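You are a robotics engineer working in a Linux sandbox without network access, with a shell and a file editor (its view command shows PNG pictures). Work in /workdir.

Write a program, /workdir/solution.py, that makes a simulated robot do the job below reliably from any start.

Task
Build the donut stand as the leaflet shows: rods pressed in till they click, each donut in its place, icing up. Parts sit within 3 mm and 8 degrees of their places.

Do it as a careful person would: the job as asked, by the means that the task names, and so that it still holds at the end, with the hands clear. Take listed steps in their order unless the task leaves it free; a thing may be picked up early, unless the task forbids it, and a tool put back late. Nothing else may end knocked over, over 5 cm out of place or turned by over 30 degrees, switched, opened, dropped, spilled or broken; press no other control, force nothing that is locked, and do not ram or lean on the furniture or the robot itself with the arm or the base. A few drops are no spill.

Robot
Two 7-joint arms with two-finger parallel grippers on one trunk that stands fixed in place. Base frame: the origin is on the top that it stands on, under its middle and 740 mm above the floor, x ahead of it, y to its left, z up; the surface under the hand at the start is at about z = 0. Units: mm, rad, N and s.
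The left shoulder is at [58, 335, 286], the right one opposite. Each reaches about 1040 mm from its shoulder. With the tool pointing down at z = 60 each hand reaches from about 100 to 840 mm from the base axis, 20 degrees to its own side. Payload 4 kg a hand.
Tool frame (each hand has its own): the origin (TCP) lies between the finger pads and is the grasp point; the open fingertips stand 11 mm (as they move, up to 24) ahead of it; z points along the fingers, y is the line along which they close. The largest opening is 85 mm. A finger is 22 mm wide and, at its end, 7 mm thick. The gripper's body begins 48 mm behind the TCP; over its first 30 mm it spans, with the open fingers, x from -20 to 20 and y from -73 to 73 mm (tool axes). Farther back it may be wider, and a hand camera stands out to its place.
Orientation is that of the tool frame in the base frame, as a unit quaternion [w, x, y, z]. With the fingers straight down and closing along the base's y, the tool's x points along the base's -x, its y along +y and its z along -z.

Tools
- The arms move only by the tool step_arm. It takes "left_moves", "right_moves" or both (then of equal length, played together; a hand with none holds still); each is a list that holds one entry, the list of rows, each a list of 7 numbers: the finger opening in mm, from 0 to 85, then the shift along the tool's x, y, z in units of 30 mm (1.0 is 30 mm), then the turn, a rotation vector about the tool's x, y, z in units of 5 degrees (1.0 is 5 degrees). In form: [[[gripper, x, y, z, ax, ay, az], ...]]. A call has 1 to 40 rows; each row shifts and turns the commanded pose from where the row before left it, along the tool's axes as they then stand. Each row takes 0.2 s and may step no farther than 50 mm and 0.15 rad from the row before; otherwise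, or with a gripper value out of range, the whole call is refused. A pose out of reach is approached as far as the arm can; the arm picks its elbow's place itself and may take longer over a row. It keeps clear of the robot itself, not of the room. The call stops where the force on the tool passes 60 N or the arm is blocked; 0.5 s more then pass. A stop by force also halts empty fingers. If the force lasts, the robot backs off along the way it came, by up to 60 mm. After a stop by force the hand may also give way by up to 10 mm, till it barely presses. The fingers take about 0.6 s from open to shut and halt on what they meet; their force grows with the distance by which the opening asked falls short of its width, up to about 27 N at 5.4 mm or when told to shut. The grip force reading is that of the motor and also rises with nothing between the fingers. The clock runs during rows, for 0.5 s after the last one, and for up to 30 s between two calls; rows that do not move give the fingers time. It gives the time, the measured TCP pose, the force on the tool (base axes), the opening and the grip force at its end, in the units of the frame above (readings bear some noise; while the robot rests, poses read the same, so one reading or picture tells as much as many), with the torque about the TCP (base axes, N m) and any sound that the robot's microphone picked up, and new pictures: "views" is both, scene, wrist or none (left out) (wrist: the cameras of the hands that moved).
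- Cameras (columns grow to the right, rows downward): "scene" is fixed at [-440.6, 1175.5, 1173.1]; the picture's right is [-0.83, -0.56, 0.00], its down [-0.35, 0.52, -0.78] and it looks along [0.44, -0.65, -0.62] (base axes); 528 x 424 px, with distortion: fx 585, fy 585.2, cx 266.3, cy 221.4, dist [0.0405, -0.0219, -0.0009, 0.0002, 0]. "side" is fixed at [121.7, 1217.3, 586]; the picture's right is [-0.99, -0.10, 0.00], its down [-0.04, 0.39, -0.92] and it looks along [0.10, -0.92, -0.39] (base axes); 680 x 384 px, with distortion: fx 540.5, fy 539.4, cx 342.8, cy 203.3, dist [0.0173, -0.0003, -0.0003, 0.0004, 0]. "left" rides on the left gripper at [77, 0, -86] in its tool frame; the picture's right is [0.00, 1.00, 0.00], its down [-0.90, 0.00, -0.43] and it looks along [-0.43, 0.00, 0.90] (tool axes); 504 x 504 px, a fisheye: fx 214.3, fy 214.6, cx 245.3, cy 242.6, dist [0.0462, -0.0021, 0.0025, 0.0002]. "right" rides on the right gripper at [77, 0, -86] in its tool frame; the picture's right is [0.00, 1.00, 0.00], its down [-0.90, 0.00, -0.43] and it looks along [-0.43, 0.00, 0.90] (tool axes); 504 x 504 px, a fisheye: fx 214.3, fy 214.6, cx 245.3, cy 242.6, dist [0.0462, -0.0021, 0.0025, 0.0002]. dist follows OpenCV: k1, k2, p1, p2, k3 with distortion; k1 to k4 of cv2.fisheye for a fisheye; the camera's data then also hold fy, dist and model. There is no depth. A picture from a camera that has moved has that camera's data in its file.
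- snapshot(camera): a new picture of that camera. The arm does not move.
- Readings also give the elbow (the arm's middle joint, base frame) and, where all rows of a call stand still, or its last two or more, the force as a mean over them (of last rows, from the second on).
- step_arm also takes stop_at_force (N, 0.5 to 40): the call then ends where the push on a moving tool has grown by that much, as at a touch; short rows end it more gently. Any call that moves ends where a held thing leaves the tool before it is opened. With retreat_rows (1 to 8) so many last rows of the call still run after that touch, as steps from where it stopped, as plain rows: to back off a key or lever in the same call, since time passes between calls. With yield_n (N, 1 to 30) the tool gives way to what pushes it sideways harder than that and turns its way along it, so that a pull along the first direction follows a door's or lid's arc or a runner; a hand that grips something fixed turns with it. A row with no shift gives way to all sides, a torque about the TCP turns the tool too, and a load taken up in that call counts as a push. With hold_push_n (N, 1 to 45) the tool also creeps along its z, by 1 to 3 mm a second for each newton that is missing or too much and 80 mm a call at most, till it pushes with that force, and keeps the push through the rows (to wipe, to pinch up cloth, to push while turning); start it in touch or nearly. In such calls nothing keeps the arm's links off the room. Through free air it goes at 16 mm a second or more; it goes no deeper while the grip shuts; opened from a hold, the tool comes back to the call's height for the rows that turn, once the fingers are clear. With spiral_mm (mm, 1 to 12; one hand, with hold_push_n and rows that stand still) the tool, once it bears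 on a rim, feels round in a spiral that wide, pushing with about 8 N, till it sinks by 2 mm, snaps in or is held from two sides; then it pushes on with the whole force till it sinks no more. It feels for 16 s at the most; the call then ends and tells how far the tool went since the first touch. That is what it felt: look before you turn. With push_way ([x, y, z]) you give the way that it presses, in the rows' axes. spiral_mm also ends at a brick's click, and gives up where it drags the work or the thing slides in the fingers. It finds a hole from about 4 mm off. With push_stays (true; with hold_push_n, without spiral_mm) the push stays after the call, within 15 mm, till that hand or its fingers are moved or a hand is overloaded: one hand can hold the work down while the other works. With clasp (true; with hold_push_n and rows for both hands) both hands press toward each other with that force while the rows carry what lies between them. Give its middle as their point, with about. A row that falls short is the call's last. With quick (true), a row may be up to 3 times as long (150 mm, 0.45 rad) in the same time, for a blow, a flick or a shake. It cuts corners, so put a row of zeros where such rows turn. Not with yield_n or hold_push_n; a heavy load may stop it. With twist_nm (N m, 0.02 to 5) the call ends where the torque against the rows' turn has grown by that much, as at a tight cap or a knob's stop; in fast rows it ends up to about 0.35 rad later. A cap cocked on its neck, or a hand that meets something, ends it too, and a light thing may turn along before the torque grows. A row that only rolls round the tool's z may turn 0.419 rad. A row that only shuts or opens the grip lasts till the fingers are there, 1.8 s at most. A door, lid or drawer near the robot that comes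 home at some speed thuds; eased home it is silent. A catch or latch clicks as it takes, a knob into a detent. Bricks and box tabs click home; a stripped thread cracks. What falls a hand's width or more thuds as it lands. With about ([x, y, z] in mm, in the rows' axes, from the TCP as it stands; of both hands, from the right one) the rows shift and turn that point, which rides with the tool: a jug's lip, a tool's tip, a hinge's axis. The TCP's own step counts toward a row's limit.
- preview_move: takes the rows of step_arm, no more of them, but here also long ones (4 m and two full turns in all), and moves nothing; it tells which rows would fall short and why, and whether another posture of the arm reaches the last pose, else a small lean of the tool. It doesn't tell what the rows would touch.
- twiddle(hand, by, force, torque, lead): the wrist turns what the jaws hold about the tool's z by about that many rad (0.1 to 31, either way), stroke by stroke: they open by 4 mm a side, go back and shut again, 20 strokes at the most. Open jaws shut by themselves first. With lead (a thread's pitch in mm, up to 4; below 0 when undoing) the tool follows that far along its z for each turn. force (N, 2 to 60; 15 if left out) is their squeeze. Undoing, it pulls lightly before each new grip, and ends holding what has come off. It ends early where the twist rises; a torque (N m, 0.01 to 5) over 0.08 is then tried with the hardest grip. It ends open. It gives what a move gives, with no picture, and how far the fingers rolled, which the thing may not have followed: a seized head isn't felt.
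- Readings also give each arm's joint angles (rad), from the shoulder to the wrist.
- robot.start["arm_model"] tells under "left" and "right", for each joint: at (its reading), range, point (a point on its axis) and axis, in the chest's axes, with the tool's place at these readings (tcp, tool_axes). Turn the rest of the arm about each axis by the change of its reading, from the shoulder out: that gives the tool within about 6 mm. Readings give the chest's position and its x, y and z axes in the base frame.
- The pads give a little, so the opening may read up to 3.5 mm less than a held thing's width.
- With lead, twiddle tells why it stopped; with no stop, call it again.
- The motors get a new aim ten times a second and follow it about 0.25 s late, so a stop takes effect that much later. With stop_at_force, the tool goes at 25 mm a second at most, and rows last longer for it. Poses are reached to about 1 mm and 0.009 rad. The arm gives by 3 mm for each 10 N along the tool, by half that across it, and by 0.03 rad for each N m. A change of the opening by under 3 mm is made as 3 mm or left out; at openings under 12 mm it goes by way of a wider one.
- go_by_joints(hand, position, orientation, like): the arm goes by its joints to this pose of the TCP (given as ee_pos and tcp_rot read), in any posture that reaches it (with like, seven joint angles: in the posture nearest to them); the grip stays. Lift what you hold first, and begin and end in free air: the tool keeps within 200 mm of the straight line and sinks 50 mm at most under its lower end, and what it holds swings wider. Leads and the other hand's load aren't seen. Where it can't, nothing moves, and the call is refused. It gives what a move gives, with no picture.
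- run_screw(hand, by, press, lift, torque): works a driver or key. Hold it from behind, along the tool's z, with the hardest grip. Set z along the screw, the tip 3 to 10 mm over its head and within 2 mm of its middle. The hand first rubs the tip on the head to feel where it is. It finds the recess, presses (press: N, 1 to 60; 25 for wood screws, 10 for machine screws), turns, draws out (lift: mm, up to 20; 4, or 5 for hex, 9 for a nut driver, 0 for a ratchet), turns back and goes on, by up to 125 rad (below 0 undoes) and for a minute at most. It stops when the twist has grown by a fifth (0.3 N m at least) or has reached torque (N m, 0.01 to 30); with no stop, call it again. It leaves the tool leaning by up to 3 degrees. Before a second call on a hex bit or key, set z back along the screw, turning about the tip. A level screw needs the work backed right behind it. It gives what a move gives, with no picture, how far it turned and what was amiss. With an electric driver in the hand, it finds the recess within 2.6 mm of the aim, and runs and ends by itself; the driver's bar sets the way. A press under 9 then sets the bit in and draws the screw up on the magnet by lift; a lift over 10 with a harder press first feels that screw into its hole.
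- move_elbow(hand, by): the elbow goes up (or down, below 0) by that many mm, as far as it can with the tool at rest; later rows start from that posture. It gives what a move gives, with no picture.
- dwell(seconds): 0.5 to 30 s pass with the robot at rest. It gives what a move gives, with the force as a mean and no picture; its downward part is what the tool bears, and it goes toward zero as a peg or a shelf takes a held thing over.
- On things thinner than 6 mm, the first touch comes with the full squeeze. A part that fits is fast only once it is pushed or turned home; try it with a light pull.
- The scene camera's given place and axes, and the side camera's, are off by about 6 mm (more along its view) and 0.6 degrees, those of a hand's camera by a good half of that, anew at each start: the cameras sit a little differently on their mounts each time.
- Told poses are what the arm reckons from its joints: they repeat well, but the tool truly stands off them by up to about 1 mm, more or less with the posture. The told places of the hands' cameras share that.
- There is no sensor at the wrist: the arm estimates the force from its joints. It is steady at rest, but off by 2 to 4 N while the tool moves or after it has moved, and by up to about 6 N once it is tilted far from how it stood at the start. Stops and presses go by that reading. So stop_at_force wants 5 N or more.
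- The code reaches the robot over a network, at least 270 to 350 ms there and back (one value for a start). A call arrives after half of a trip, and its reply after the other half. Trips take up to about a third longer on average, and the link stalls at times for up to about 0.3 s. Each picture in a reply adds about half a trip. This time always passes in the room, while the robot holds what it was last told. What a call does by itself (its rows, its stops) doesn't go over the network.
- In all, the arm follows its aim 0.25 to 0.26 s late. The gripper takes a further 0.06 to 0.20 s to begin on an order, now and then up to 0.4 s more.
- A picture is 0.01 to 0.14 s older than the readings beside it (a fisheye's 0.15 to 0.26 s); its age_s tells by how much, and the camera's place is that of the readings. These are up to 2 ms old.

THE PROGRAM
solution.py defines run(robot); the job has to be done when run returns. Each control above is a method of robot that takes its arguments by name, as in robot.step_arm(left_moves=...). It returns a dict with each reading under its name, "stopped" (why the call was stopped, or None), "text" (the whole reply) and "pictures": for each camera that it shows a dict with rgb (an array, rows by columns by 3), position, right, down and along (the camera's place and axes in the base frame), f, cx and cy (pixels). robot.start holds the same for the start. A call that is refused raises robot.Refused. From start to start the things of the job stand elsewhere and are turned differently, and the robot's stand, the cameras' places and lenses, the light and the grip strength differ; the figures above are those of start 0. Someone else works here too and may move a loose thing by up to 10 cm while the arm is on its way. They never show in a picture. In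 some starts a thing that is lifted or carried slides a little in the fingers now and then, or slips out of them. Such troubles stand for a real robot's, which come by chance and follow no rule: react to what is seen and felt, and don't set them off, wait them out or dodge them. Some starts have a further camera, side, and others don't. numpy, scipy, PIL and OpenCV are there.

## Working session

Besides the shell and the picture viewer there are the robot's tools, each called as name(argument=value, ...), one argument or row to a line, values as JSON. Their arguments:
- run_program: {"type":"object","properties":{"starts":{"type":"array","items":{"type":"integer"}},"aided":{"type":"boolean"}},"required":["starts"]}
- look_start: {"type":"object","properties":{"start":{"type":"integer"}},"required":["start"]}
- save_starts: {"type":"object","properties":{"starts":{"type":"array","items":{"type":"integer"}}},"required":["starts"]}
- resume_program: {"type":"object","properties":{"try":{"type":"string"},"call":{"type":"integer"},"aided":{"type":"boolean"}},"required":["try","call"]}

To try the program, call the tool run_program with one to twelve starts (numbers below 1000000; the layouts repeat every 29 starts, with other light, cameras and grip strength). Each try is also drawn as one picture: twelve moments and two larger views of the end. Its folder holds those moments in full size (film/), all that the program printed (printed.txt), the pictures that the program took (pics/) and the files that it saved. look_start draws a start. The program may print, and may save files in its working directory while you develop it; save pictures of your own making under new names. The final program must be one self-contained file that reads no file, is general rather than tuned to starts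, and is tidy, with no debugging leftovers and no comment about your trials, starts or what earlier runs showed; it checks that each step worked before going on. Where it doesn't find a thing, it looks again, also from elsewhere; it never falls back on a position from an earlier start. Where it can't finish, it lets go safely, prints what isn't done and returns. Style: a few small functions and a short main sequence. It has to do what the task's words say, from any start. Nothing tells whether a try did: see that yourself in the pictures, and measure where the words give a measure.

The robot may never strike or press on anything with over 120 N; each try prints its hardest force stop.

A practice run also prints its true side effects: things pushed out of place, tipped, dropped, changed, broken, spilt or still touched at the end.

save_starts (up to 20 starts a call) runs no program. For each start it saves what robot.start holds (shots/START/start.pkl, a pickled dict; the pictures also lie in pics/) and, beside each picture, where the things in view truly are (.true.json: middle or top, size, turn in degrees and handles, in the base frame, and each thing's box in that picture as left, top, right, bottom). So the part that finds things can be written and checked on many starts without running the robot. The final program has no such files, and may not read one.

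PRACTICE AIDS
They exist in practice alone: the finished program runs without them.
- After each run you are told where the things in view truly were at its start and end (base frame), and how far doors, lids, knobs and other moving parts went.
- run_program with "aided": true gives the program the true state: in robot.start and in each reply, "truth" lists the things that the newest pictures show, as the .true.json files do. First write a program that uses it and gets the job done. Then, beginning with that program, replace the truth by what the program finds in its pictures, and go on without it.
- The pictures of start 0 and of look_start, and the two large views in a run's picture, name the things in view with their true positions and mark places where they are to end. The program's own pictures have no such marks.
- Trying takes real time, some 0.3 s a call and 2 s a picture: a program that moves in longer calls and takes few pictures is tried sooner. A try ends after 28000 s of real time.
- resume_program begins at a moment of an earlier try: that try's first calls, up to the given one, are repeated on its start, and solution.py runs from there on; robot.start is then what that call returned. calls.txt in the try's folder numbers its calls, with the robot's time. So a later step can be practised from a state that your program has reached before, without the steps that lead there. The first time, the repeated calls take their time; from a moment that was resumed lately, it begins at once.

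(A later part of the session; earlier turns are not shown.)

```bash
cd /workdir && cat src/p7_job.py src/p8_hand.py
```

```text
# ---------------------------------------------------------------- the bench


class Bench:
    """What is known of the bench: the base, the rack, the loose parts and those that are built in."""

    def __init__(self, robot):
        self.arms = {side: Arm(robot, side) for side in SIGN}
        self.base = self.rack = self.busy = self.load = None
        self.loose, self.built, self.fences, self.tray = [], [], [], []
        self.setbacks = collections.Counter()

    def use(self, side):
        """Gives the arm, with the other out of its way."""
        if self.busy != side:
            self.arms['left' if side == 'right' else 'right'].park()
        self.busy = side
        return self.arms[side]

    def blocks(self, without=None):
        """What the hand has to keep clear of, as it goes for a part."""
        parts = [part for part in self.loose + self.built if part is not without]
        slabs = [(*self.base, 144, 67, 0, BASE_TOP), (*at(self.rack, [0, -25, 0])[:2], self.rack[2], 104, 114, 0, RACK_TOP)]
        slabs = [slab for slab in slabs if without and max(without.along(0.5)[2], self.floor(without.foot)) < slab[6]]
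        return ROBOT_BLOCKS + self.fences + slabs + [block for part in parts for block in part.blocks()]

    def look(self, arm, without=None):
        """A picture in which what the parts hide is marked."""
        return arm.look().behind(part for part in self.loose + self.built if part is not without)

    def floor(self, place):
        """The height of what a ring lies on."""
        for frame, edge in ((self.rack, RACK_EDGE), (self.base, BASE_EDGE)):
            local, corners = within(frame, place), edge[:, 0]
            if (local > corners.min(0))[:2].all() and (local < corners.max(0))[:2].all():
                return corners[0, 2]
        return TRAY_TOP if not self.tray or min(apart(place, spot) for spot in self.tray) < 62 else 0.0

    def in_rack(self, name):
        return Part(name, at(self.rack, KIT[name][3]), self.rack[2])

    def goal(self, name, place):
        """The part as it is to sit."""
        kind = KIT[name][0]
        foot = at(self.base, [*BUSHES.get(place, SLOT), SEAT if kind in ('rod', 'sign') else BASE_TOP])
        pile = [part for part in self.built if apart(part.foot, foot) < 10]
        if kind == 'finial':
            foot[2] = pile[0].foot[2] + pile[0].height - CAP_DEPTH
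        elif kind in ('disc', 'donut'):
            foot[2] += sum(part.height for part in pile[1:])
        return Part(name, foot, self.base[2])

    def move_frame(self, which, frame, riders):
        """Takes a new frame for the base or the rack; what stands on it goes along."""
        old = getattr(self, which)
        for part in riders:
            part.foot = at(frame, within(old, part.foot))
            part.yaw += frame[2] - old[2]
        setattr(self, which, np.array(frame[:3]))


def calibration_views(bench, side):
    """Poses above the base from well spread headings, as pairs of a high and a low point."""
    middle, chosen = at(bench.base, [0, 0, BASE_TOP]), []
    for pitch, count in ((0, 3), (-30, 2)):
        views = []
        for yaw in range(0, 360, 15):
            turn = attitude(yaw, pitch)
            low = aloft(side, middle - turn.apply([50, 0, 110]), turn, 0)
            high = aloft(side, low, turn, 250)
            if (turn.inv().apply(middle - low)[0] > 20 and best_posture(side, [high, low], turn)[1] > 0.1
                    and min(gap_at(p, turn, 85, bench.blocks()) for p in (low, (low + high) / 2)) > 20):
                views.append((yaw, turn, high, low))
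        chosen += max(itertools.combinations(views, min(count, len(views))), key=lambda group: min(
            (abs((a[0] - b[0] + 180) % 360 - 180) for a, b in itertools.combinations(group, 2)), default=0))
    return chosen


def calibrate_arm(bench, side):
    arm, pictures, poses = bench.use(side), [], []
    for _, turn, high, low in calibration_views(bench, side):
        if not (arm.swing(high, turn, [low]) and arm.reaches([low])):
            continue
        for point in ([high, low] if not pictures else [low]):
            arm.move(point)
            picture = arm.look()
            frame = spot_base(picture, bench.base, 120)[1]
            pose, share = fit(picture, [(BRASS_EDGE, BLUE, 1)], [*frame, 0], [4, 4, 2, 4])
            if share > 0.6:
                pictures.append(picture)
                poses.append(pose)
        arm.move(high)
    if len(pictures) > 1:
        arm.mounting[:], bench.base = calibrate(pictures, poses)
    note('calibrated', side, len(pictures), arm.mounting, bench.base)


def look_over(bench, first=0):
    """Pictures of the whole bench from high above: each time round there are more, from other places."""
    pictures = []
    for x, shift in np.roll([(330, 0), (260, 150), (400, -150)], -first, 0):
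        for side, y in (('right', -620), ('right', -200), ('left', 220)):
            arm = bench.use(side)
            if arm.jump(np.array([x, y + shift, 330.0]), attitude(180)):
                pictures.append(arm.look().behind(bench.built))
        yield pictures


def clearest(spot, pictures):
    return max((spot(p, [270, p.pose()[0][1]], 260) for p in pictures), key=lambda found: found[0])


def find_rings(bench, pictures, name):
    """The discs or donuts of a kind that are not yet built in, each as seen from nearest above."""
    floor, rise = (RACK_TOP, 11) if name == 'disc' else (TRAY_TOP, 21)
    found = []
    for picture in pictures:
        camera = picture.pose()[0]
        for score, place in spot_rings(picture, name, np.array([270, camera[1], floor + rise]), 300):
            ground = bench.floor(place)
            place = camera + (place - camera) * (ground + rise - camera[2]) / (place[2] - camera[2])
            found += [(score - apart(place, camera) / 1500, place - rise * UP)] if score > 0.47 else []
    parts = []
    for _, foot in sorted(found, key=lambda f: -f[0]):
        if all(apart(foot, part.foot) > 40 for part in parts):
            parts.append(Part(name, foot))
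    return parts[:3 - sum(part.name == name for part in bench.built)]


def take_stock(bench, pictures):
    """Finds the loose parts anew; tells whether all are there."""
    done = [part.name for part in bench.built]
    bench.loose = [bench.in_rack(name) for name, (*_, home) in KIT.items() if home and name not in done]
    for name in ('disc', 'chocolate', 'strawberry', 'vanilla'):
        bench.loose += find_rings(bench, pictures, name)
    note('stock', bench.rack, len(bench.loose) + len(bench.built))
    return len(bench.loose) + len(bench.built) == len(STEPS)


def survey(bench):
    """Finds everything from high above and calibrates both cameras on the base."""
    for arm in bench.arms.values():
        arm.rise()
    for pictures in look_over(bench):
        (base_score, bench.base), (rack_score, bench.rack) = (clearest(s, pictures) for s in (spot_base, spot_rack))
        note('survey', base_score, rack_score)
        if take_stock(bench, pictures) and base_score > 0.5 and rack_score > 0.75:
            break
    if base_score < 0.4 or rack_score < 0.6:
        raise Trouble('the base or the rack is not to be seen')
    left = max(part.foot[1] for part in bench.loose)
    right = at(bench.rack, RACK_EDGE[:, 0])[:, 1].min()
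    bench.fences = [(300, left + 295, 0, 500, 200, 0, 100), (300, right - 230, 0, 500, 200, 0, 70)]
    for side in SIGN:
        calibrate_arm(bench, side)
    bench.rack = clearest(spot_rack, pictures)[1]
    take_stock(bench, pictures)
    bench.tray = [part.foot for part in bench.loose if part.kind == 'donut']


# ---------------------------------------------------------------- taking a part


@dataclass
class Load:
    """A part in a hand, and the heading from which it was taken; its foot lies at inside, in the tool frame."""
    arm: Arm
    part: Part
    grasp: Grasp
    heading: float
    inside: np.ndarray

    def foot(self):
        return self.arm.point + self.arm.turn.apply(self.inside)

    def found_at(self, foot):
        self.inside = self.arm.turn.inv().apply(foot - self.arm.point)

    def bring(self, foot, stride=40, **feel):
        """Moves the foot to a point, from where the readings put it now."""
        return self.arm.move(self.arm.aim + foot - self.foot(), stride, **feel)

    def sightings(self):
        """Where a donut shows between the fingers."""
        if self.part.kind != 'donut':
            return []
        return [place for _, place in spot_rings(self.arm.look(), self.part.name, self.foot() + 21 * UP, 10)]

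    def is_there(self):
        """A donut is held so lightly that it may be seen where it is not felt."""
        return self.arm.holds() or bool(self.sightings())


def options(bench, goal):
    """Ways to take a part for a goal, as cost, side, part, grasp and approach; little room at either end costs."""
    parts, found = [part for part in bench.loose if part.name == goal.name], []
    for side, grasp in itertools.product(SIGN, grasps(parts[0]) if parts else []):
        settings = setting(side, goal, grasp, bench.built, bench.blocks(parts[0] if goal.home else None))
        cost = grasp.cost + 0.3 * (side != bench.busy) + 0.5 * bench.setbacks[goal.name, side, grasp.pitch]
        for part in parts if settings else []:
            blocks, headings = bench.blocks(part), (0, 180) if part.lying else grasp.headings
            for way in filter(None, (approach(side, part, grasp, heading, blocks) for heading in headings)):
                onward = min(s.cost + turning_cost(part, way.heading, s.heading) for s in settings)
                found.append((cost + way.cost + onward, side, part, grasp, way))
    return [choice for choice in found if choice[0] < np.inf]


def measure_rack(bench, picture):
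    """Fits the rack's outline against the table; tells whether it was found."""
    guess, edge = [*bench.rack, 0], RACK_EDGE.copy()
    edge[faces_camera(edge, guess, picture), 0, 2] = 0
    pose, share = fit(picture, [(edge, BLUE, 1)], guess, [4, 4, 2, 0.5], (7, 4, 2))
    note('rack', pose - guess, share)
    if share > 0.5:
        bench.move_frame('rack', pose, [part for part in bench.loose if part.home and not part.lying])
    return share > 0.5


def measure_lean(picture, rod):
    """A rod that has been handled may lean in its hole."""
    score, top = spot_rod_end(picture, rod.along(1), True)
    note('lean', score, top - rod.along(1))
    if score < 0.5 or apart(top, rod.foot) > rod.height / 11:
        raise Trouble('it does not stand where it was sought')
    if apart(top, rod.foot) > 3:
        pivot = rod.foot + 8 * UP
        rod.axis = unit(top - pivot)
        rod.foot = pivot - 8 * rod.axis


def measure_ring(picture, part, reach):
    """Where a disc or donut is, within reach of where it is thought to be."""
    found = spot_rings(picture, part.name, part.foot + UP * min(part.height, 21), reach)
    if not found:
        raise Trouble('it is not where it should be')
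    guess = Part(part.name, np.array([*found[0][1][:2], part.foot[2]]))
    pose, share = fit(picture, [(outline(guess, picture), None, 1)], [*guess.foot[:2], 0, guess.foot[2]],
                      [2, 2, 0.01, 0.3], (4, 2))
    note('ring', found[0][0], guess.foot - part.foot, pose[[0, 1, 3]] - part.foot, share)
    return np.array([*pose[:2], part.foot[2]]) if share > 0.4 else guess.foot


def reach_round(arm, part, low, up):
    """Lowers the open fingers round the part; beside one that lies they feel for the ground. Gives their place."""
    arm.move(low + 55 * up)
    arm.move(low + 40 * up)
    if not arm.move(arm.aim + low + 8 * part.lying * up - arm.point, 10, stop_at_force=7):
        raise Trouble('the fingers met something')
    if part.lying:
        low = low if arm.sink(15) else arm.point + 1.2 * UP
        arm.move(low)
    return low


def shut_gently(arm):
    """Shuts on a donut no farther than it takes to feel it."""
    for opening in (49, 47.5, 46):
        arm.grip(opening + 9, opening + 6, opening + 3, opening)
        felt = np.mean([arm.rest() for _ in range(4)])
        note('felt', opening, arm.width, felt)
        if felt > 0.7:
            break


def close_on(bench, arm, part, grasp, way):
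    """Shuts the fingers on the part and lifts it."""
    (low, turn), up = grasp.pose(part, way.heading), UP if part.lying else part.axis
    arm.face(turn)
    low = reach_round(arm, part, low, up)
    if part.is_ring and apart(measure_ring(bench.look(arm, part), part, 15), part.foot) > 4:
        raise Trouble('it is not between the fingers')
    if part.kind == 'donut':
        shut_gently(arm)
    else:
        arm.grip(0)
        arm.rest()
    note('grip', arm.width, arm.squeeze, arm.point - low)
    if not arm.holds() or not -12 < arm.width - grasp.width < 3:
        arm.grip(grasp.opening)
        raise Trouble('the fingers missed it')
    foot = low - (turn * attitude(0, grasp.pitch).inv()).apply(grasp.offset)
    bench.load = arm.load = Load(arm, part, grasp, way.heading, arm.turn.inv().apply(foot - arm.point) * [1, 0, 1])
    bench.loose.remove(part)
    arm.move(low + 25 * up, 8)
    arm.move(arm.aim + way.clear - way.low - 25 * UP)
    arm.move(way.top)


def go_over(bench, choices):
    """Brings an open hand over a part by the cheapest choice that the arm can do; gives arm, part, grasp and way."""
    for _, side, part, grasp, way in sorted(choices, key=lambda choice: choice[0])[:6]:
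        note('take', part.name, side, grasp.pitch, grasp.width, way.heading, way.cost)
        arm = bench.use(side)
        arm.grip(grasp.opening)
        if way.reached_by(arm):
            return arm, part, grasp, way
    raise Trouble('it is not to be seen, or no hand has room at it')


def take(bench, goal):
    arm, part, grasp, way = go_over(bench, options(bench, goal))
    arm.move(way.low + 70 * UP)
    if part.is_ring:
        part.foot = measure_ring(bench.look(arm, part), part, 25)
    elif not part.lying:
        if apart(part.foot, goal.foot) > 10 and not measure_rack(bench, bench.look(arm)):
            raise Trouble('the rack is not where it was')
        if part.kind == 'rod' and bench.setbacks[part.name]:
            measure_lean(arm.look(), part)
    close_on(bench, arm, part, grasp, way)


# ---------------------------------------------------------------- setting a part

# where to try for a hole, in turn, with x along the hand's heading
TRIES = sorted(np.vstack([[0, 0, 0], field(-2.6, 2.6, -2.6, 2.6, 1.29)]), key=lambda p: np.hypot(p[0], 1.3 * p[1]))[:22]


def measure_base(bench, picture):
    guess = [*bench.base, 0]
    far_edge = BASE_EDGE[~faces_camera(BASE_EDGE, guess, picture)]
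    edges = [(BRASS_EDGE, BLUE, 1), (far_edge, -(RED + GREEN + BLUE) / 3, 0.7)]
    pose, share = fit(picture, edges, guess, [2, 2, 0.5, 1], (4, 2))
    note('base', pose - guess, share)
    if share > 0.4:
        bench.move_frame('base', pose, bench.built)


def touch_down(load, spot):
    """Touches a rod down on a level spot, to learn how far it stands out of the fingers."""
    load.bring(spot + 28 * UP)
    if load.bring(spot - 10 * UP, CREEP, stop_at_force=TOUCH):
        raise Trouble('the rod does not touch down')
    note('touch', load.foot() - spot, load.arm.force)
    load.found_at(np.array([*load.foot()[:2], spot[2]]))
    load.bring(spot + 4 * UP)


def follow_foot(load):
    """A rod that was picked up lying is held by the pads' corners, and swings a little at each touch."""
    score, foot = spot_rod_end(load.arm.look(), load.foot(), False)
    note('follow', score, spin(-heading_of(load.arm.turn)).apply(foot - load.foot()))
    if score > 0.6:
        load.found_at(foot)


def measure_foot(load):
    """Looks at a held rod's foot against the white base."""
    picture, (x, y, z) = load.arm.look(), load.foot()
    pose, share = fit(picture, [(outline(Part(load.part.name, load.foot()), picture), BLUE, 1)], [x, y, 0, z],
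                      [2, 2, 0.01, 0.01], (4, 2))
    note('foot', spin(-heading_of(load.arm.turn)).apply(pose[[0, 1, 3]] - [x, y, z]), share)
    if share > 0.5:
        load.found_at(pose[[0, 1, 3]])


def thread(load, mouth, depth, above=12):
    """Lowers the foot through the mouth; where it lands on the rim, lifts it and tries a little aside.

    Tells whether it then came to bear on something, short of the depth."""
    arm = load.arm
    for offset in TRIES:
        if load.part.lying and load.part.kind == 'rod':
            follow_foot(load)
        spot = mouth + spin(heading_of(arm.facing)).apply(offset)
        load.bring(spot + above * UP)
        free = load.bring(spot - 5 * UP, CREEP, stop_at_force=TOUCH) and arm.sink(depth - 5)
        sunk = mouth[2] - load.foot()[2]
        note('tried', offset, spin(-heading_of(arm.facing)).apply(load.foot() - mouth), depth, arm.force)
        if free or sunk > 3.5:
            return not free
        above = 4 - sunk
        arm.move(arm.aim + 4 * UP)
    raise Trouble('it does not go in')


def release(bench):
    arm = bench.load.arm
    arm.grip(bench.load.grasp.opening)
    bench.load = None
    arm.move(arm.aim + 15 * UP, 8)


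def set_rod(bench, goal, way, mouth):
    """Presses it down till it clicks; if that takes much, it slides up in the fingers till the palm bears on it."""
    load, arm = bench.load, bench.load.arm
    touch_down(load, mouth + arm.facing.apply([0, 15, 0]))
    measure_foot(load)
    arm.clicks = 0
    thread(load, mouth, BASE_TOP - SEAT + 3, above=4)
    if not arm.clicks and load.foot()[2] > SEAT + 3.5:
        raise Trouble('it jams in the bush')
    while not arm.clicks:
        if arm.force[2] > 55 or arm.point[2] + 48 < goal.height:
            raise Trouble('it did not click')
        arm.move(arm.aim - 3 * UP)
    note('pressed', arm.point, arm.force)
    arm.move(arm.point)
    release(bench)


def set_ring(bench, goal, way, mouth):
    """Leads it down its rod and looks whether it lies in its place; if it slips on the way, it gets there too."""
    load, arm = bench.load, bench.load.arm
    ahead = spin(heading_of(arm.turn)).apply([1, 0, 0])
    for place in load.sightings()[:1]:
        note('sighted', (place - load.foot()) @ ahead)
        load.found_at(load.foot() + 0.5 * ((place - load.foot()) @ ahead) * ahead)
    try:
        thread(load, mouth, mouth[2] - (way.low - load.grasp.offset)[2] - (0.5 if goal.kind == 'disc' else 1.5))
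    except Slipped:
        print(f'The {goal.name} slipped as it was led down.')
    release(bench)
    arm.move(np.array([*arm.aim[:2], way.clear[2]]))
    measure_ring(arm.look(), goal, 8)


def set_finial(bench, goal, way, mouth):
    try:
        thread(bench.load, mouth, CAP_DEPTH + 5)
    except Slipped:
        print(f'The {goal.name} slipped as it was set on.')
    release(bench)


def square(bench, finial):
    """Pinches a finial's flat figure, which turns it true to the base; tells whether it is there."""
    figure = Part(finial.name, finial.foot + spin(finial.yaw).apply([0, -6.7, 0]), finial.yaw,
                  Rot.from_euler('xz', [-FIGURE_LEAN, finial.yaw], degrees=True).apply(UP))
    pinches = [Grasp(p, tip_offset(p, 3, 48), 3, 34, cost=abs(p) / 50) for p in FINIAL_PITCHES]
    arm, _, pinch, way = go_over(bench, [
        (way.cost + pinch.cost + 0.5 * (side != bench.busy), side, figure, pinch, way)
        for side, pinch, heading in itertools.product(SIGN, pinches, (0, 180))
        if (way := approach(side, figure, pinch, heading, bench.blocks(finial)))])
    if not arm.move(way.low, 10, stop_at_force=7):
        raise Trouble('the fingers met something')
    arm.grip(0)
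    note('pinch', arm.width, arm.squeeze, arm.force)
    there = 0.8 < arm.width < 9
    arm.grip(pinch.opening)
    arm.move(way.clear)
    arm.move(way.top)
    return there


def set_sign(bench, goal, way, mouth):
    if not thread(bench.load, mouth, BASE_TOP - SEAT + 5):
        raise Trouble('it does not come to rest in the slot')
    release(bench)


def carry(bench, goal):
    """Brings the load above its goal; gives the way by which it is to go down."""
    load = bench.load
    ways = setting(load.arm.side, goal, load.grasp, bench.built, bench.blocks())
    costs = [way.cost + turning_cost(load.part, load.heading, way.heading) for way in ways]
    for k in np.argsort(costs)[:5]:
        note('set', ways[k].heading, costs[k])
        if costs[k] < np.inf and ways[k].reached_by(load.arm):
            return ways[k]
    raise Trouble('its place is out of reach')


def build_in(bench, place):
    """Carries the load to its place, measures the base once more, and sets it there."""
    load, goal = bench.load, bench.goal(bench.load.part.name, place)
    arm, way = load.arm, carry(bench, goal)
    level = max([rod.along(1)[2] for rod in bench.built if apart(rod.foot, goal.foot) < 10], default=BASE_TOP)
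    load.bring(np.array([*goal.foot[:2], level + (55 if level == BASE_TOP else 35)]))
    measure_base(bench, bench.look(arm).behind([Part(goal.name, load.foot(), goal.yaw)]))
    goal = bench.goal(goal.name, place)
    arm.face(load.grasp.pose(goal, way.heading)[1])
    setter = {'rod': set_rod, 'finial': set_finial, 'sign': set_sign}.get(goal.kind, set_ring)
    setter(bench, goal, way, np.array([*goal.foot[:2], level]))
    bench.built.append(goal)
    arm.move(np.array([*arm.aim[:2], way.clear[2]]))
    arm.move(way.top)
    if goal.kind == 'finial' and not square(bench, goal):
        bench.built.remove(goal)
        raise Trouble('it is not on its rod')
```

```bash
cd /workdir && cat src/p3_picture.py src/p4_find.py src/p5_edges.py
```

```text
# ---------------------------------------------------------------- pictures


class Picture:
    """A hand camera's picture, with what the hand and other things hide in it."""

    def __init__(self, shot, arm):
        self.shot, self.mounting = shot, arm.mounting
        rgb = cv2.GaussianBlur(shot['rgb'].astype(np.float32), (0, 0), 0.6)
        grey = (rgb.min(2) > 0.72 * rgb.max(2)) & (rgb.min(2) > 80) & (rgb.max(2) < 245)
        tint = np.median(rgb[grey] / rgb[grey].mean(1, keepdims=True), 0)
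        self.rgb = np.maximum(rgb / tint.astype(np.float32), rgb * (rgb > 245))
        self.open = np.zeros(rgb.shape[:2], np.uint8)
        cv2.circle(self.open, (round(shot['cx']), round(shot['cy'])), 240, 1, -1)
        for piece in gripper(arm.width):
            self.hide(arm.point + arm.turn.apply(piece))

    def pose(self, mounting=None):
        """The camera's place and axes, corrected by its mounting error (mm, degrees)."""
        error = self.mounting if mounting is None else mounting
        axes = np.array([self.shot['right'], self.shot['down'], self.shot['along']], float)
        return self.shot['position'] + error[:3] @ axes, Rot.from_rotvec(-error[3:], degrees=True).as_matrix() @ axes

    def project(self, points, mounting=None):
        place, axes = self.pose(mounting)
        local = (points - place) @ axes.T
        off = np.hypot(local[..., 0], local[..., 1]) + 1e-9
        angle = np.arctan2(off, local[..., 2])
        bent = angle * np.polyval([*self.shot['dist'][::-1], 1], np.minimum(angle, 1.6) ** 2) / off
        return local[..., :2] * bent[..., None] * [self.shot['f'], self.shot['fy']] + [self.shot['cx'], self.shot['cy']]

    def hide(self, points):
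        cv2.fillConvexPoly(self.open, cv2.convexHull(self.project(points).round().astype(np.int32)), 0)

    def behind(self, parts):
        """Marks what the parts hide."""
        for part in parts:
            for shell in part.shells():
                self.hide(shell)
        return self

    def read(self, pixels):
        """Colours at the pixels, and whether each is in plain view."""
        grid = pixels.reshape(-1, pixels.shape[-2], 2).astype(np.float32)
        values = cv2.remap(self.rgb, grid, None, cv2.INTER_LINEAR)
        seen = cv2.remap(self.open, grid, None, cv2.INTER_NEAREST) > 0
        return values.reshape(*pixels.shape[:-1], -1), seen.reshape(pixels.shape[:-1])

    def plan(self, middle, reach, cell):
        """The level plane round the middle as seen from above: its points, colours and what is seen."""
        ticks = np.arange(-reach, reach + cell / 2, cell)
        points = middle + np.stack([*np.meshgrid(ticks, ticks), np.zeros((len(ticks),) * 2)], -1)
        return points, *self.read(self.project(points))


# ---------------------------------------------------------------- finding things by colour

# log red/green, log blue/green, least and most brightness
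COLOURS = {
    'strawberry': (0.5, 0.13, 90, 300), 'vanilla': (0.06, -0.12, 110, 300), 'chocolate': (0.41, -0.21, 40, 190),
    'disc': (0.23, -0.38, 105, 300), 'rack': (0.2, -0.14, 35, 135),
}


def field(x0, x1, y0, y1, pitch=6):
    xs, ys = (np.linspace(a, b, int((b - a) / pitch) + 1) for a, b in ((x0, x1), (y0, y1)))
    return np.array([(x, y, 0) for x in xs for y in ys])


def border(x0, x1, y0, y1, pitch=6):
    points = field(x0, x1, y0, y1, pitch)
    return points[np.isin(points[:, 0], (x0, x1)) | np.isin(points[:, 1], (y0, y1))]


def likeness(rgb, name):
    """How much each pixel looks like the named thing, 0 to 1; glare may have paled its colour."""
    *hue, least, most = COLOURS[name]
    logs, bright, hue = np.log(rgb + 3), rgb.max(-1), np.array(hue)
    colour = logs[..., ::2] - logs[..., 1:2]
    depth = np.clip(colour @ hue / (hue @ hue), np.interp(bright, [225, 265], [1, 0.65]), 1.3)
    off = np.linalg.norm(colour - depth[..., None] * hue, axis=-1) / (0.055 + 0.13 * np.linalg.norm(hue))
    return np.clip(1.6 - off, 0, 1) * np.clip(np.minimum(bright - least, most - bright) / 20, 0, 1)


def search(picture, layers, marks, middle, reach, yaws=(0,), cell=3.0):
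    """Scores a pattern of marks (points, layer, weight) at all places; gives places, scores and yaws."""
    half = int(max(np.linalg.norm(points, axis=1).max() for points, _, _ in marks) / cell) + 2
    places, rgb, seen = picture.plan(middle, (round(reach / cell) + half) * cell, cell)
    maps = np.dstack(layers(rgb, seen)).astype(np.float32)
    scores = []
    for yaw in yaws:
        kernel = np.zeros((2 * half + 1, 2 * half + 1, maps.shape[2]), np.float32)
        for points, layer, weight in marks:
            x, y, _ = (spin(yaw).apply(points) / cell + half).round().astype(int).T
            np.add.at(kernel, (y, x, layer), weight / len(points))
        scores.append(cv2.matchTemplate(maps, kernel, cv2.TM_CCORR))
    places = places[half:-half, half:-half]
    on_bench = (places[..., 0] > 40) & (places[..., 0] < 500)
    return places, np.max(scores, 0) * on_bench, np.array(yaws)[np.argmax(scores, 0)]


def best_frame(places, scores, yaws):
    best = np.unravel_index(scores.argmax(), scores.shape)
    return scores[best], np.array([*places[best][:2], yaws[best]], float)


def spot_base(picture, middle, reach, yaws=range(0, 360, 3)):
    """A white slab with three dark bushes and a dark slot; gives a score and its frame."""
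    bushes = np.vstack([circle(3, 6) + [*bush, 0] for bush in BUSHES.values()])
    marks = [(field(-135, 135, -35, 55, 15), 0, 0.5), (border(-138, 138, -62, 61), 0, 1.0),
             (border(-153, 153, -76, 76), 0, -0.6), (field(-34, 34, -54, -48, 3), 0, -0.5), (bushes, 0, -0.4)]
    return best_frame(*search(picture, lambda rgb, seen: [np.where(seen, np.minimum(rgb[..., 2] / 210, 1), 0.6)],
                              marks, np.array([*middle[:2], BASE_TOP]), reach, yaws))


def spot_rack(picture, middle, reach, yaws=range(0, 360, 4)):
    """A dark wooden board, at first with three oak discs across it; gives a score and its frame."""
    discs = np.vstack([circle(16, 10) + [x, 0, 0] for x in (-75, 0, 75)])
    marks = [(field(-95, 95, -130, 78, 15), 0, 0.5), (border(-98, 98, -134, 81), 0, 0.5),
             (border(-112, 112, -148, 95), 0, -0.5), (discs, 1, 0.5)]
    return best_frame(*search(picture, lambda rgb, seen: [likeness(rgb, 'rack') * seen, likeness(rgb, 'disc') * seen],
                              marks, np.array([*middle[:2], RACK_TOP + 3]), reach, yaws))


def spot_rings(picture, name, middle, reach):
    """The discs, or donuts of one icing, whose tops lie at the middle's height; gives scores and places."""
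    body = np.vstack([circle(radius, 36) for radius in (11, 15, 19, 22, 24)])
    marks = [(body, 0, 1.0), (np.vstack([circle(30, 36), circle(34, 36)]), 0, -1.0), (circle(1.5, 4), 0, -0.25)]
    places, scores, _ = search(picture, lambda rgb, seen: [np.where(seen, likeness(cv2.medianBlur(rgb, 5), name), 0.2)],
                               marks, middle, reach, cell=1.5)
    scores = cv2.GaussianBlur(scores, (0, 0), 1)
    peaks = (scores == cv2.dilate(scores, np.ones((35, 35)))) & (scores > 0.3)
    return sorted(zip(scores[peaks], places[peaks]), key=lambda found: -found[0])


def brass(rgb):
    return np.clip(2 * np.log((rgb[..., 0] + rgb[..., 1] + 10) / (2 * rgb[..., 2] + 10)) - 0.8, 0, 1)


def spot_rod_end(picture, end, is_top):
    """An end of an upright rod, which may glare; gives a score and its place."""
    def layers(rgb, seen):
        return [np.where(seen, np.maximum(brass(rgb), np.clip((rgb[..., 1] - 215) / 30, 0, 0.8)), 0.2)]

    tip, out = circle(1, 16)[circle(1, 16)[:, 0] > 0], (end - picture.pose()[0]) * (1 if is_top else -1)
    sides = np.vstack([field(-16, 0, y, y, 1) for y in (-5.5, 5.5)])
    marks = [(field(-16, 0, -2.5, 2.5, 1), 0, 0.65), (sides, 0, -0.65), (2.5 * tip, 0, 0.35), (5.5 * tip, 0, -0.35)]
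    score, frame = best_frame(*search(picture, layers, marks, end, 22, bearing_of(out) + np.arange(-30, 31, 10), 0.7))
    return score, np.array([*frame[:2], end[2]]) + unit(out * [1, 1, 0]) * is_top


def spot_bar(picture, length, middle, reach, yaws=range(0, 180, 3), cell=2.0):
    """A brass bar, as it shows on the level of the middle; gives a score and its frame."""
    def layers(rgb, seen):
        return [np.where(seen, np.clip((rgb[..., 1] - rgb[..., 2] - 12) / 30, 0, 1), 0.1)]

    marks = [(field(1 - length / 2, length / 2 - 1, -2.5, 2.5, 1), 0, 1.0),
             (np.vstack([field(-length / 2, length / 2, y, y, 1) for y in (-10, 10)]), 0, -1.0)]
    return best_frame(*search(picture, layers, marks, middle, reach, yaws, cell))


def spot_bar_ends(picture, length, middle):
    """Where a fallen rod's ends show on the level of the middle; if it is propped up, it seems longer or shorter."""
    def fullest(spans, *where):
        return max(((*spot_bar(picture, span, *where), span) for span in spans), key=lambda f: (f[0] - 0.35) * f[2])

    _, frame, span = fullest(length * np.arange(0.6, 1.7, 0.08), middle, 60)
    score, frame, span = fullest(span + np.arange(-10, 11, 2), at(frame, middle * UP), 10,
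                                 frame[2] + np.arange(-3, 3.1, 0.5), 0.8)
    return score, at(frame, [[x, 0, middle[2]] for x in (-span / 2, span / 2)])


# ---------------------------------------------------------------- measuring things by their edges


def round_edge(centre, radius, count=24):
    """An edge as rows of a point, its outward way and its way along."""
    out = circle(1, count)
    return np.stack([centre + radius * out, out, np.cross(UP, out)], 1)


def straight_edge(start, end, out, pitch=4):
    start, end = np.array(start, float), np.array(end, float)
    points = np.linspace(start, end, int(np.linalg.norm(end - start) / pitch) + 3)[1:-1]
    return np.stack(np.broadcast_arrays(points, np.array(out, float), unit(end - start)), 1)


def square_edge(x0, x1, y0, y1, z, pitch=4):
    return np.vstack([straight_edge((x0, y, z), (x1, y, z), (0, s, 0), pitch) for y, s in ((y0, -1), (y1, 1))] +
                     [straight_edge((x, y0, z), (x, y1, z), (s, 0, 0), pitch) for x, s in ((x0, -1), (x1, 1))])


def placed(edge, pose):
    """The edge moved to a pose: x, y, yaw and a rise."""
    moved = edge @ spin(pose[2]).as_matrix().T
    moved[:, 0] += [pose[0], pose[1], pose[3]]
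    return moved


def faces_camera(edge, pose, picture):
    """For each point of a slab's top edge, whether the side face under it is turned to the camera."""
    moved = placed(edge, pose)
    return ((picture.pose()[0] - moved[:, 0]) * moved[:, 1]).sum(1) > 0


def outline(part, picture):
    """The edge of a round part as the camera sees it, in the part's own frame."""
    edge = round_edge([0, 0, 0], 1, 48)
    out = edge[:, 1]
    sight = part.foot + part.width / 2 * out + min(part.height, 22) / 2 * UP - picture.pose()[0]
    normal = unit(out - UP * (out * sight).sum(1, keepdims=True) / sight[:, 2:])
    if part.kind == 'donut':
        bulge = np.array([10.5, 10.5, 13])
        edge[:, 0] = 16 * out + 13 * UP + unit(normal * bulge) * bulge
    elif part.kind == 'rod':
        edge[:, 0] = 3.3 * out
    else:
        edge[:, 0] = part.width / 2 * out + UP * min(part.height, 22) * (normal[:, 2:] > 0)
    edge[:, 1] = normal
    return edge[normal[:, 2] < 0] if part.kind == 'rod' else edge


def trace(picture, edge, reach, rise):
    """Finds the edge in the picture, up to reach pixels across it: pixels, normals, and which are sound.

    Across it, outward, the colours weighted by rise grow; with no rise any change of colour counts."""
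    pixels = picture.project(edge[:, 0])
    normals = unit(picture.project(edge[:, 0] + 0.1 * edge[:, 2]) - pixels)[:, ::-1] * [1, -1]
    normals *= np.sign(((picture.project(edge[:, 0] + 0.1 * edge[:, 1]) - pixels) * normals).sum(1))[:, None]
    steps = np.arange(-reach - 1, reach + 1.1, 0.5)
    rgb, seen = picture.read(pixels[:, None] + steps[:, None] * normals[:, None])
    change = rgb[:, 4:] - rgb[:, :-4]
    change = np.linalg.norm(change, axis=2) / 1.7 if rise is None else change @ rise
    best = change[:, 1:-1].argmax(1) + 1
    before, peak, after = (change[np.arange(len(best)), best + k] for k in (-1, 0, 1))
    offset = steps[best + 2] + 0.25 * (before - after) / np.minimum(before - 2 * peak + after, -1e-6)
    sound = (peak > 14) & (peak >= before) & (peak >= after)
    return pixels + offset[:, None] * normals, normals, sound & seen.all(1), seen.all(1)


def misfit(picture, edge, traced, mounting=None):
    pixels, normals, sound, _ = traced
    return ((picture.project(edge[sound, 0], mounting) - pixels[sound]) * normals[sound]).sum(1)


def fit(picture, edges, guess, leeway, reaches=(5, 3, 2)):
    """Fits a thing's edges (edge, rise, weight) from a guessed pose that may be off by about leeway.

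    Gives the pose and the share of the edge in view that was found."""
    guess, leeway = np.array(guess, float), np.array(leeway, float)
    pose, edges = guess, [edge for edge in edges if len(edge[0])]
    for reach in reaches:
        traces = [trace(picture, placed(edge, pose), reach, rise) for edge, rise, _ in edges]

        def errors(shift):
            return [misfit(picture, placed(edge, guess + shift * leeway), traced) * weight
                    for (edge, _, weight), traced in zip(edges, traces)]

        shift = least_squares(lambda s: np.concatenate([*errors(s), 0.5 * s]), (pose - guess) / leeway,
                              loss='soft_l1' if reach > 2 else 'cauchy', f_scale=0.5, x_scale=1 / leeway).x
        pose = guess + shift * leeway
    found = sum((abs(error) < 0.9 * weight).sum() for error, (_, _, weight) in zip(errors(shift), edges))
    return pose, found / max(sum(traced[3].sum() for traced in traces), 0.2 * sum(len(e[0]) for e in edges))


BRASS_EDGE = np.vstack([square_edge(-38.7, 38.7, SLOT[1] - 6.7, SLOT[1] + 6.7, BASE_TOP, 3)] +
                       [round_edge([*bush, BASE_TOP], 8.3) for bush in BUSHES.values()])
BASE_EDGE = square_edge(-144.2, 144.2, -66.85, 66.85, BASE_TOP, 6)
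RACK_EDGE = square_edge(-104.3, 104.3, -138.7, 89.2, RACK_TOP)
RED, GREEN, BLUE = np.eye(3)


def calibrate(pictures, frames):
    """The camera's mounting error and the base's frame, from views of the base's brass from several sides."""
    traces = [trace(p, placed(BRASS_EDGE, pose), 2, BLUE) for p, pose in zip(pictures, frames)]

    def errors(x):
        mounting, frame, slips = x[:6], x[6:9], x[9:].reshape(-1, 4)
        views = [misfit(picture, placed(BRASS_EDGE, np.append(frame, 0) + slip * [1, 1, 0.15, 1]), traced, mounting)
                 for picture, traced, slip in zip(pictures, traces, slips)]
        return np.concatenate([*views, 1.0 * x[9:], 0.15 * mounting[:3], 1.0 * mounting[3:]])

    start = np.concatenate([np.zeros(6), frames[0][:3], np.zeros(4 * len(pictures))])
    start = least_squares(errors, start).x
    x = least_squares(errors, start, loss='soft_l1', f_scale=0.5).x
    return x[:6], x[6:9]
```

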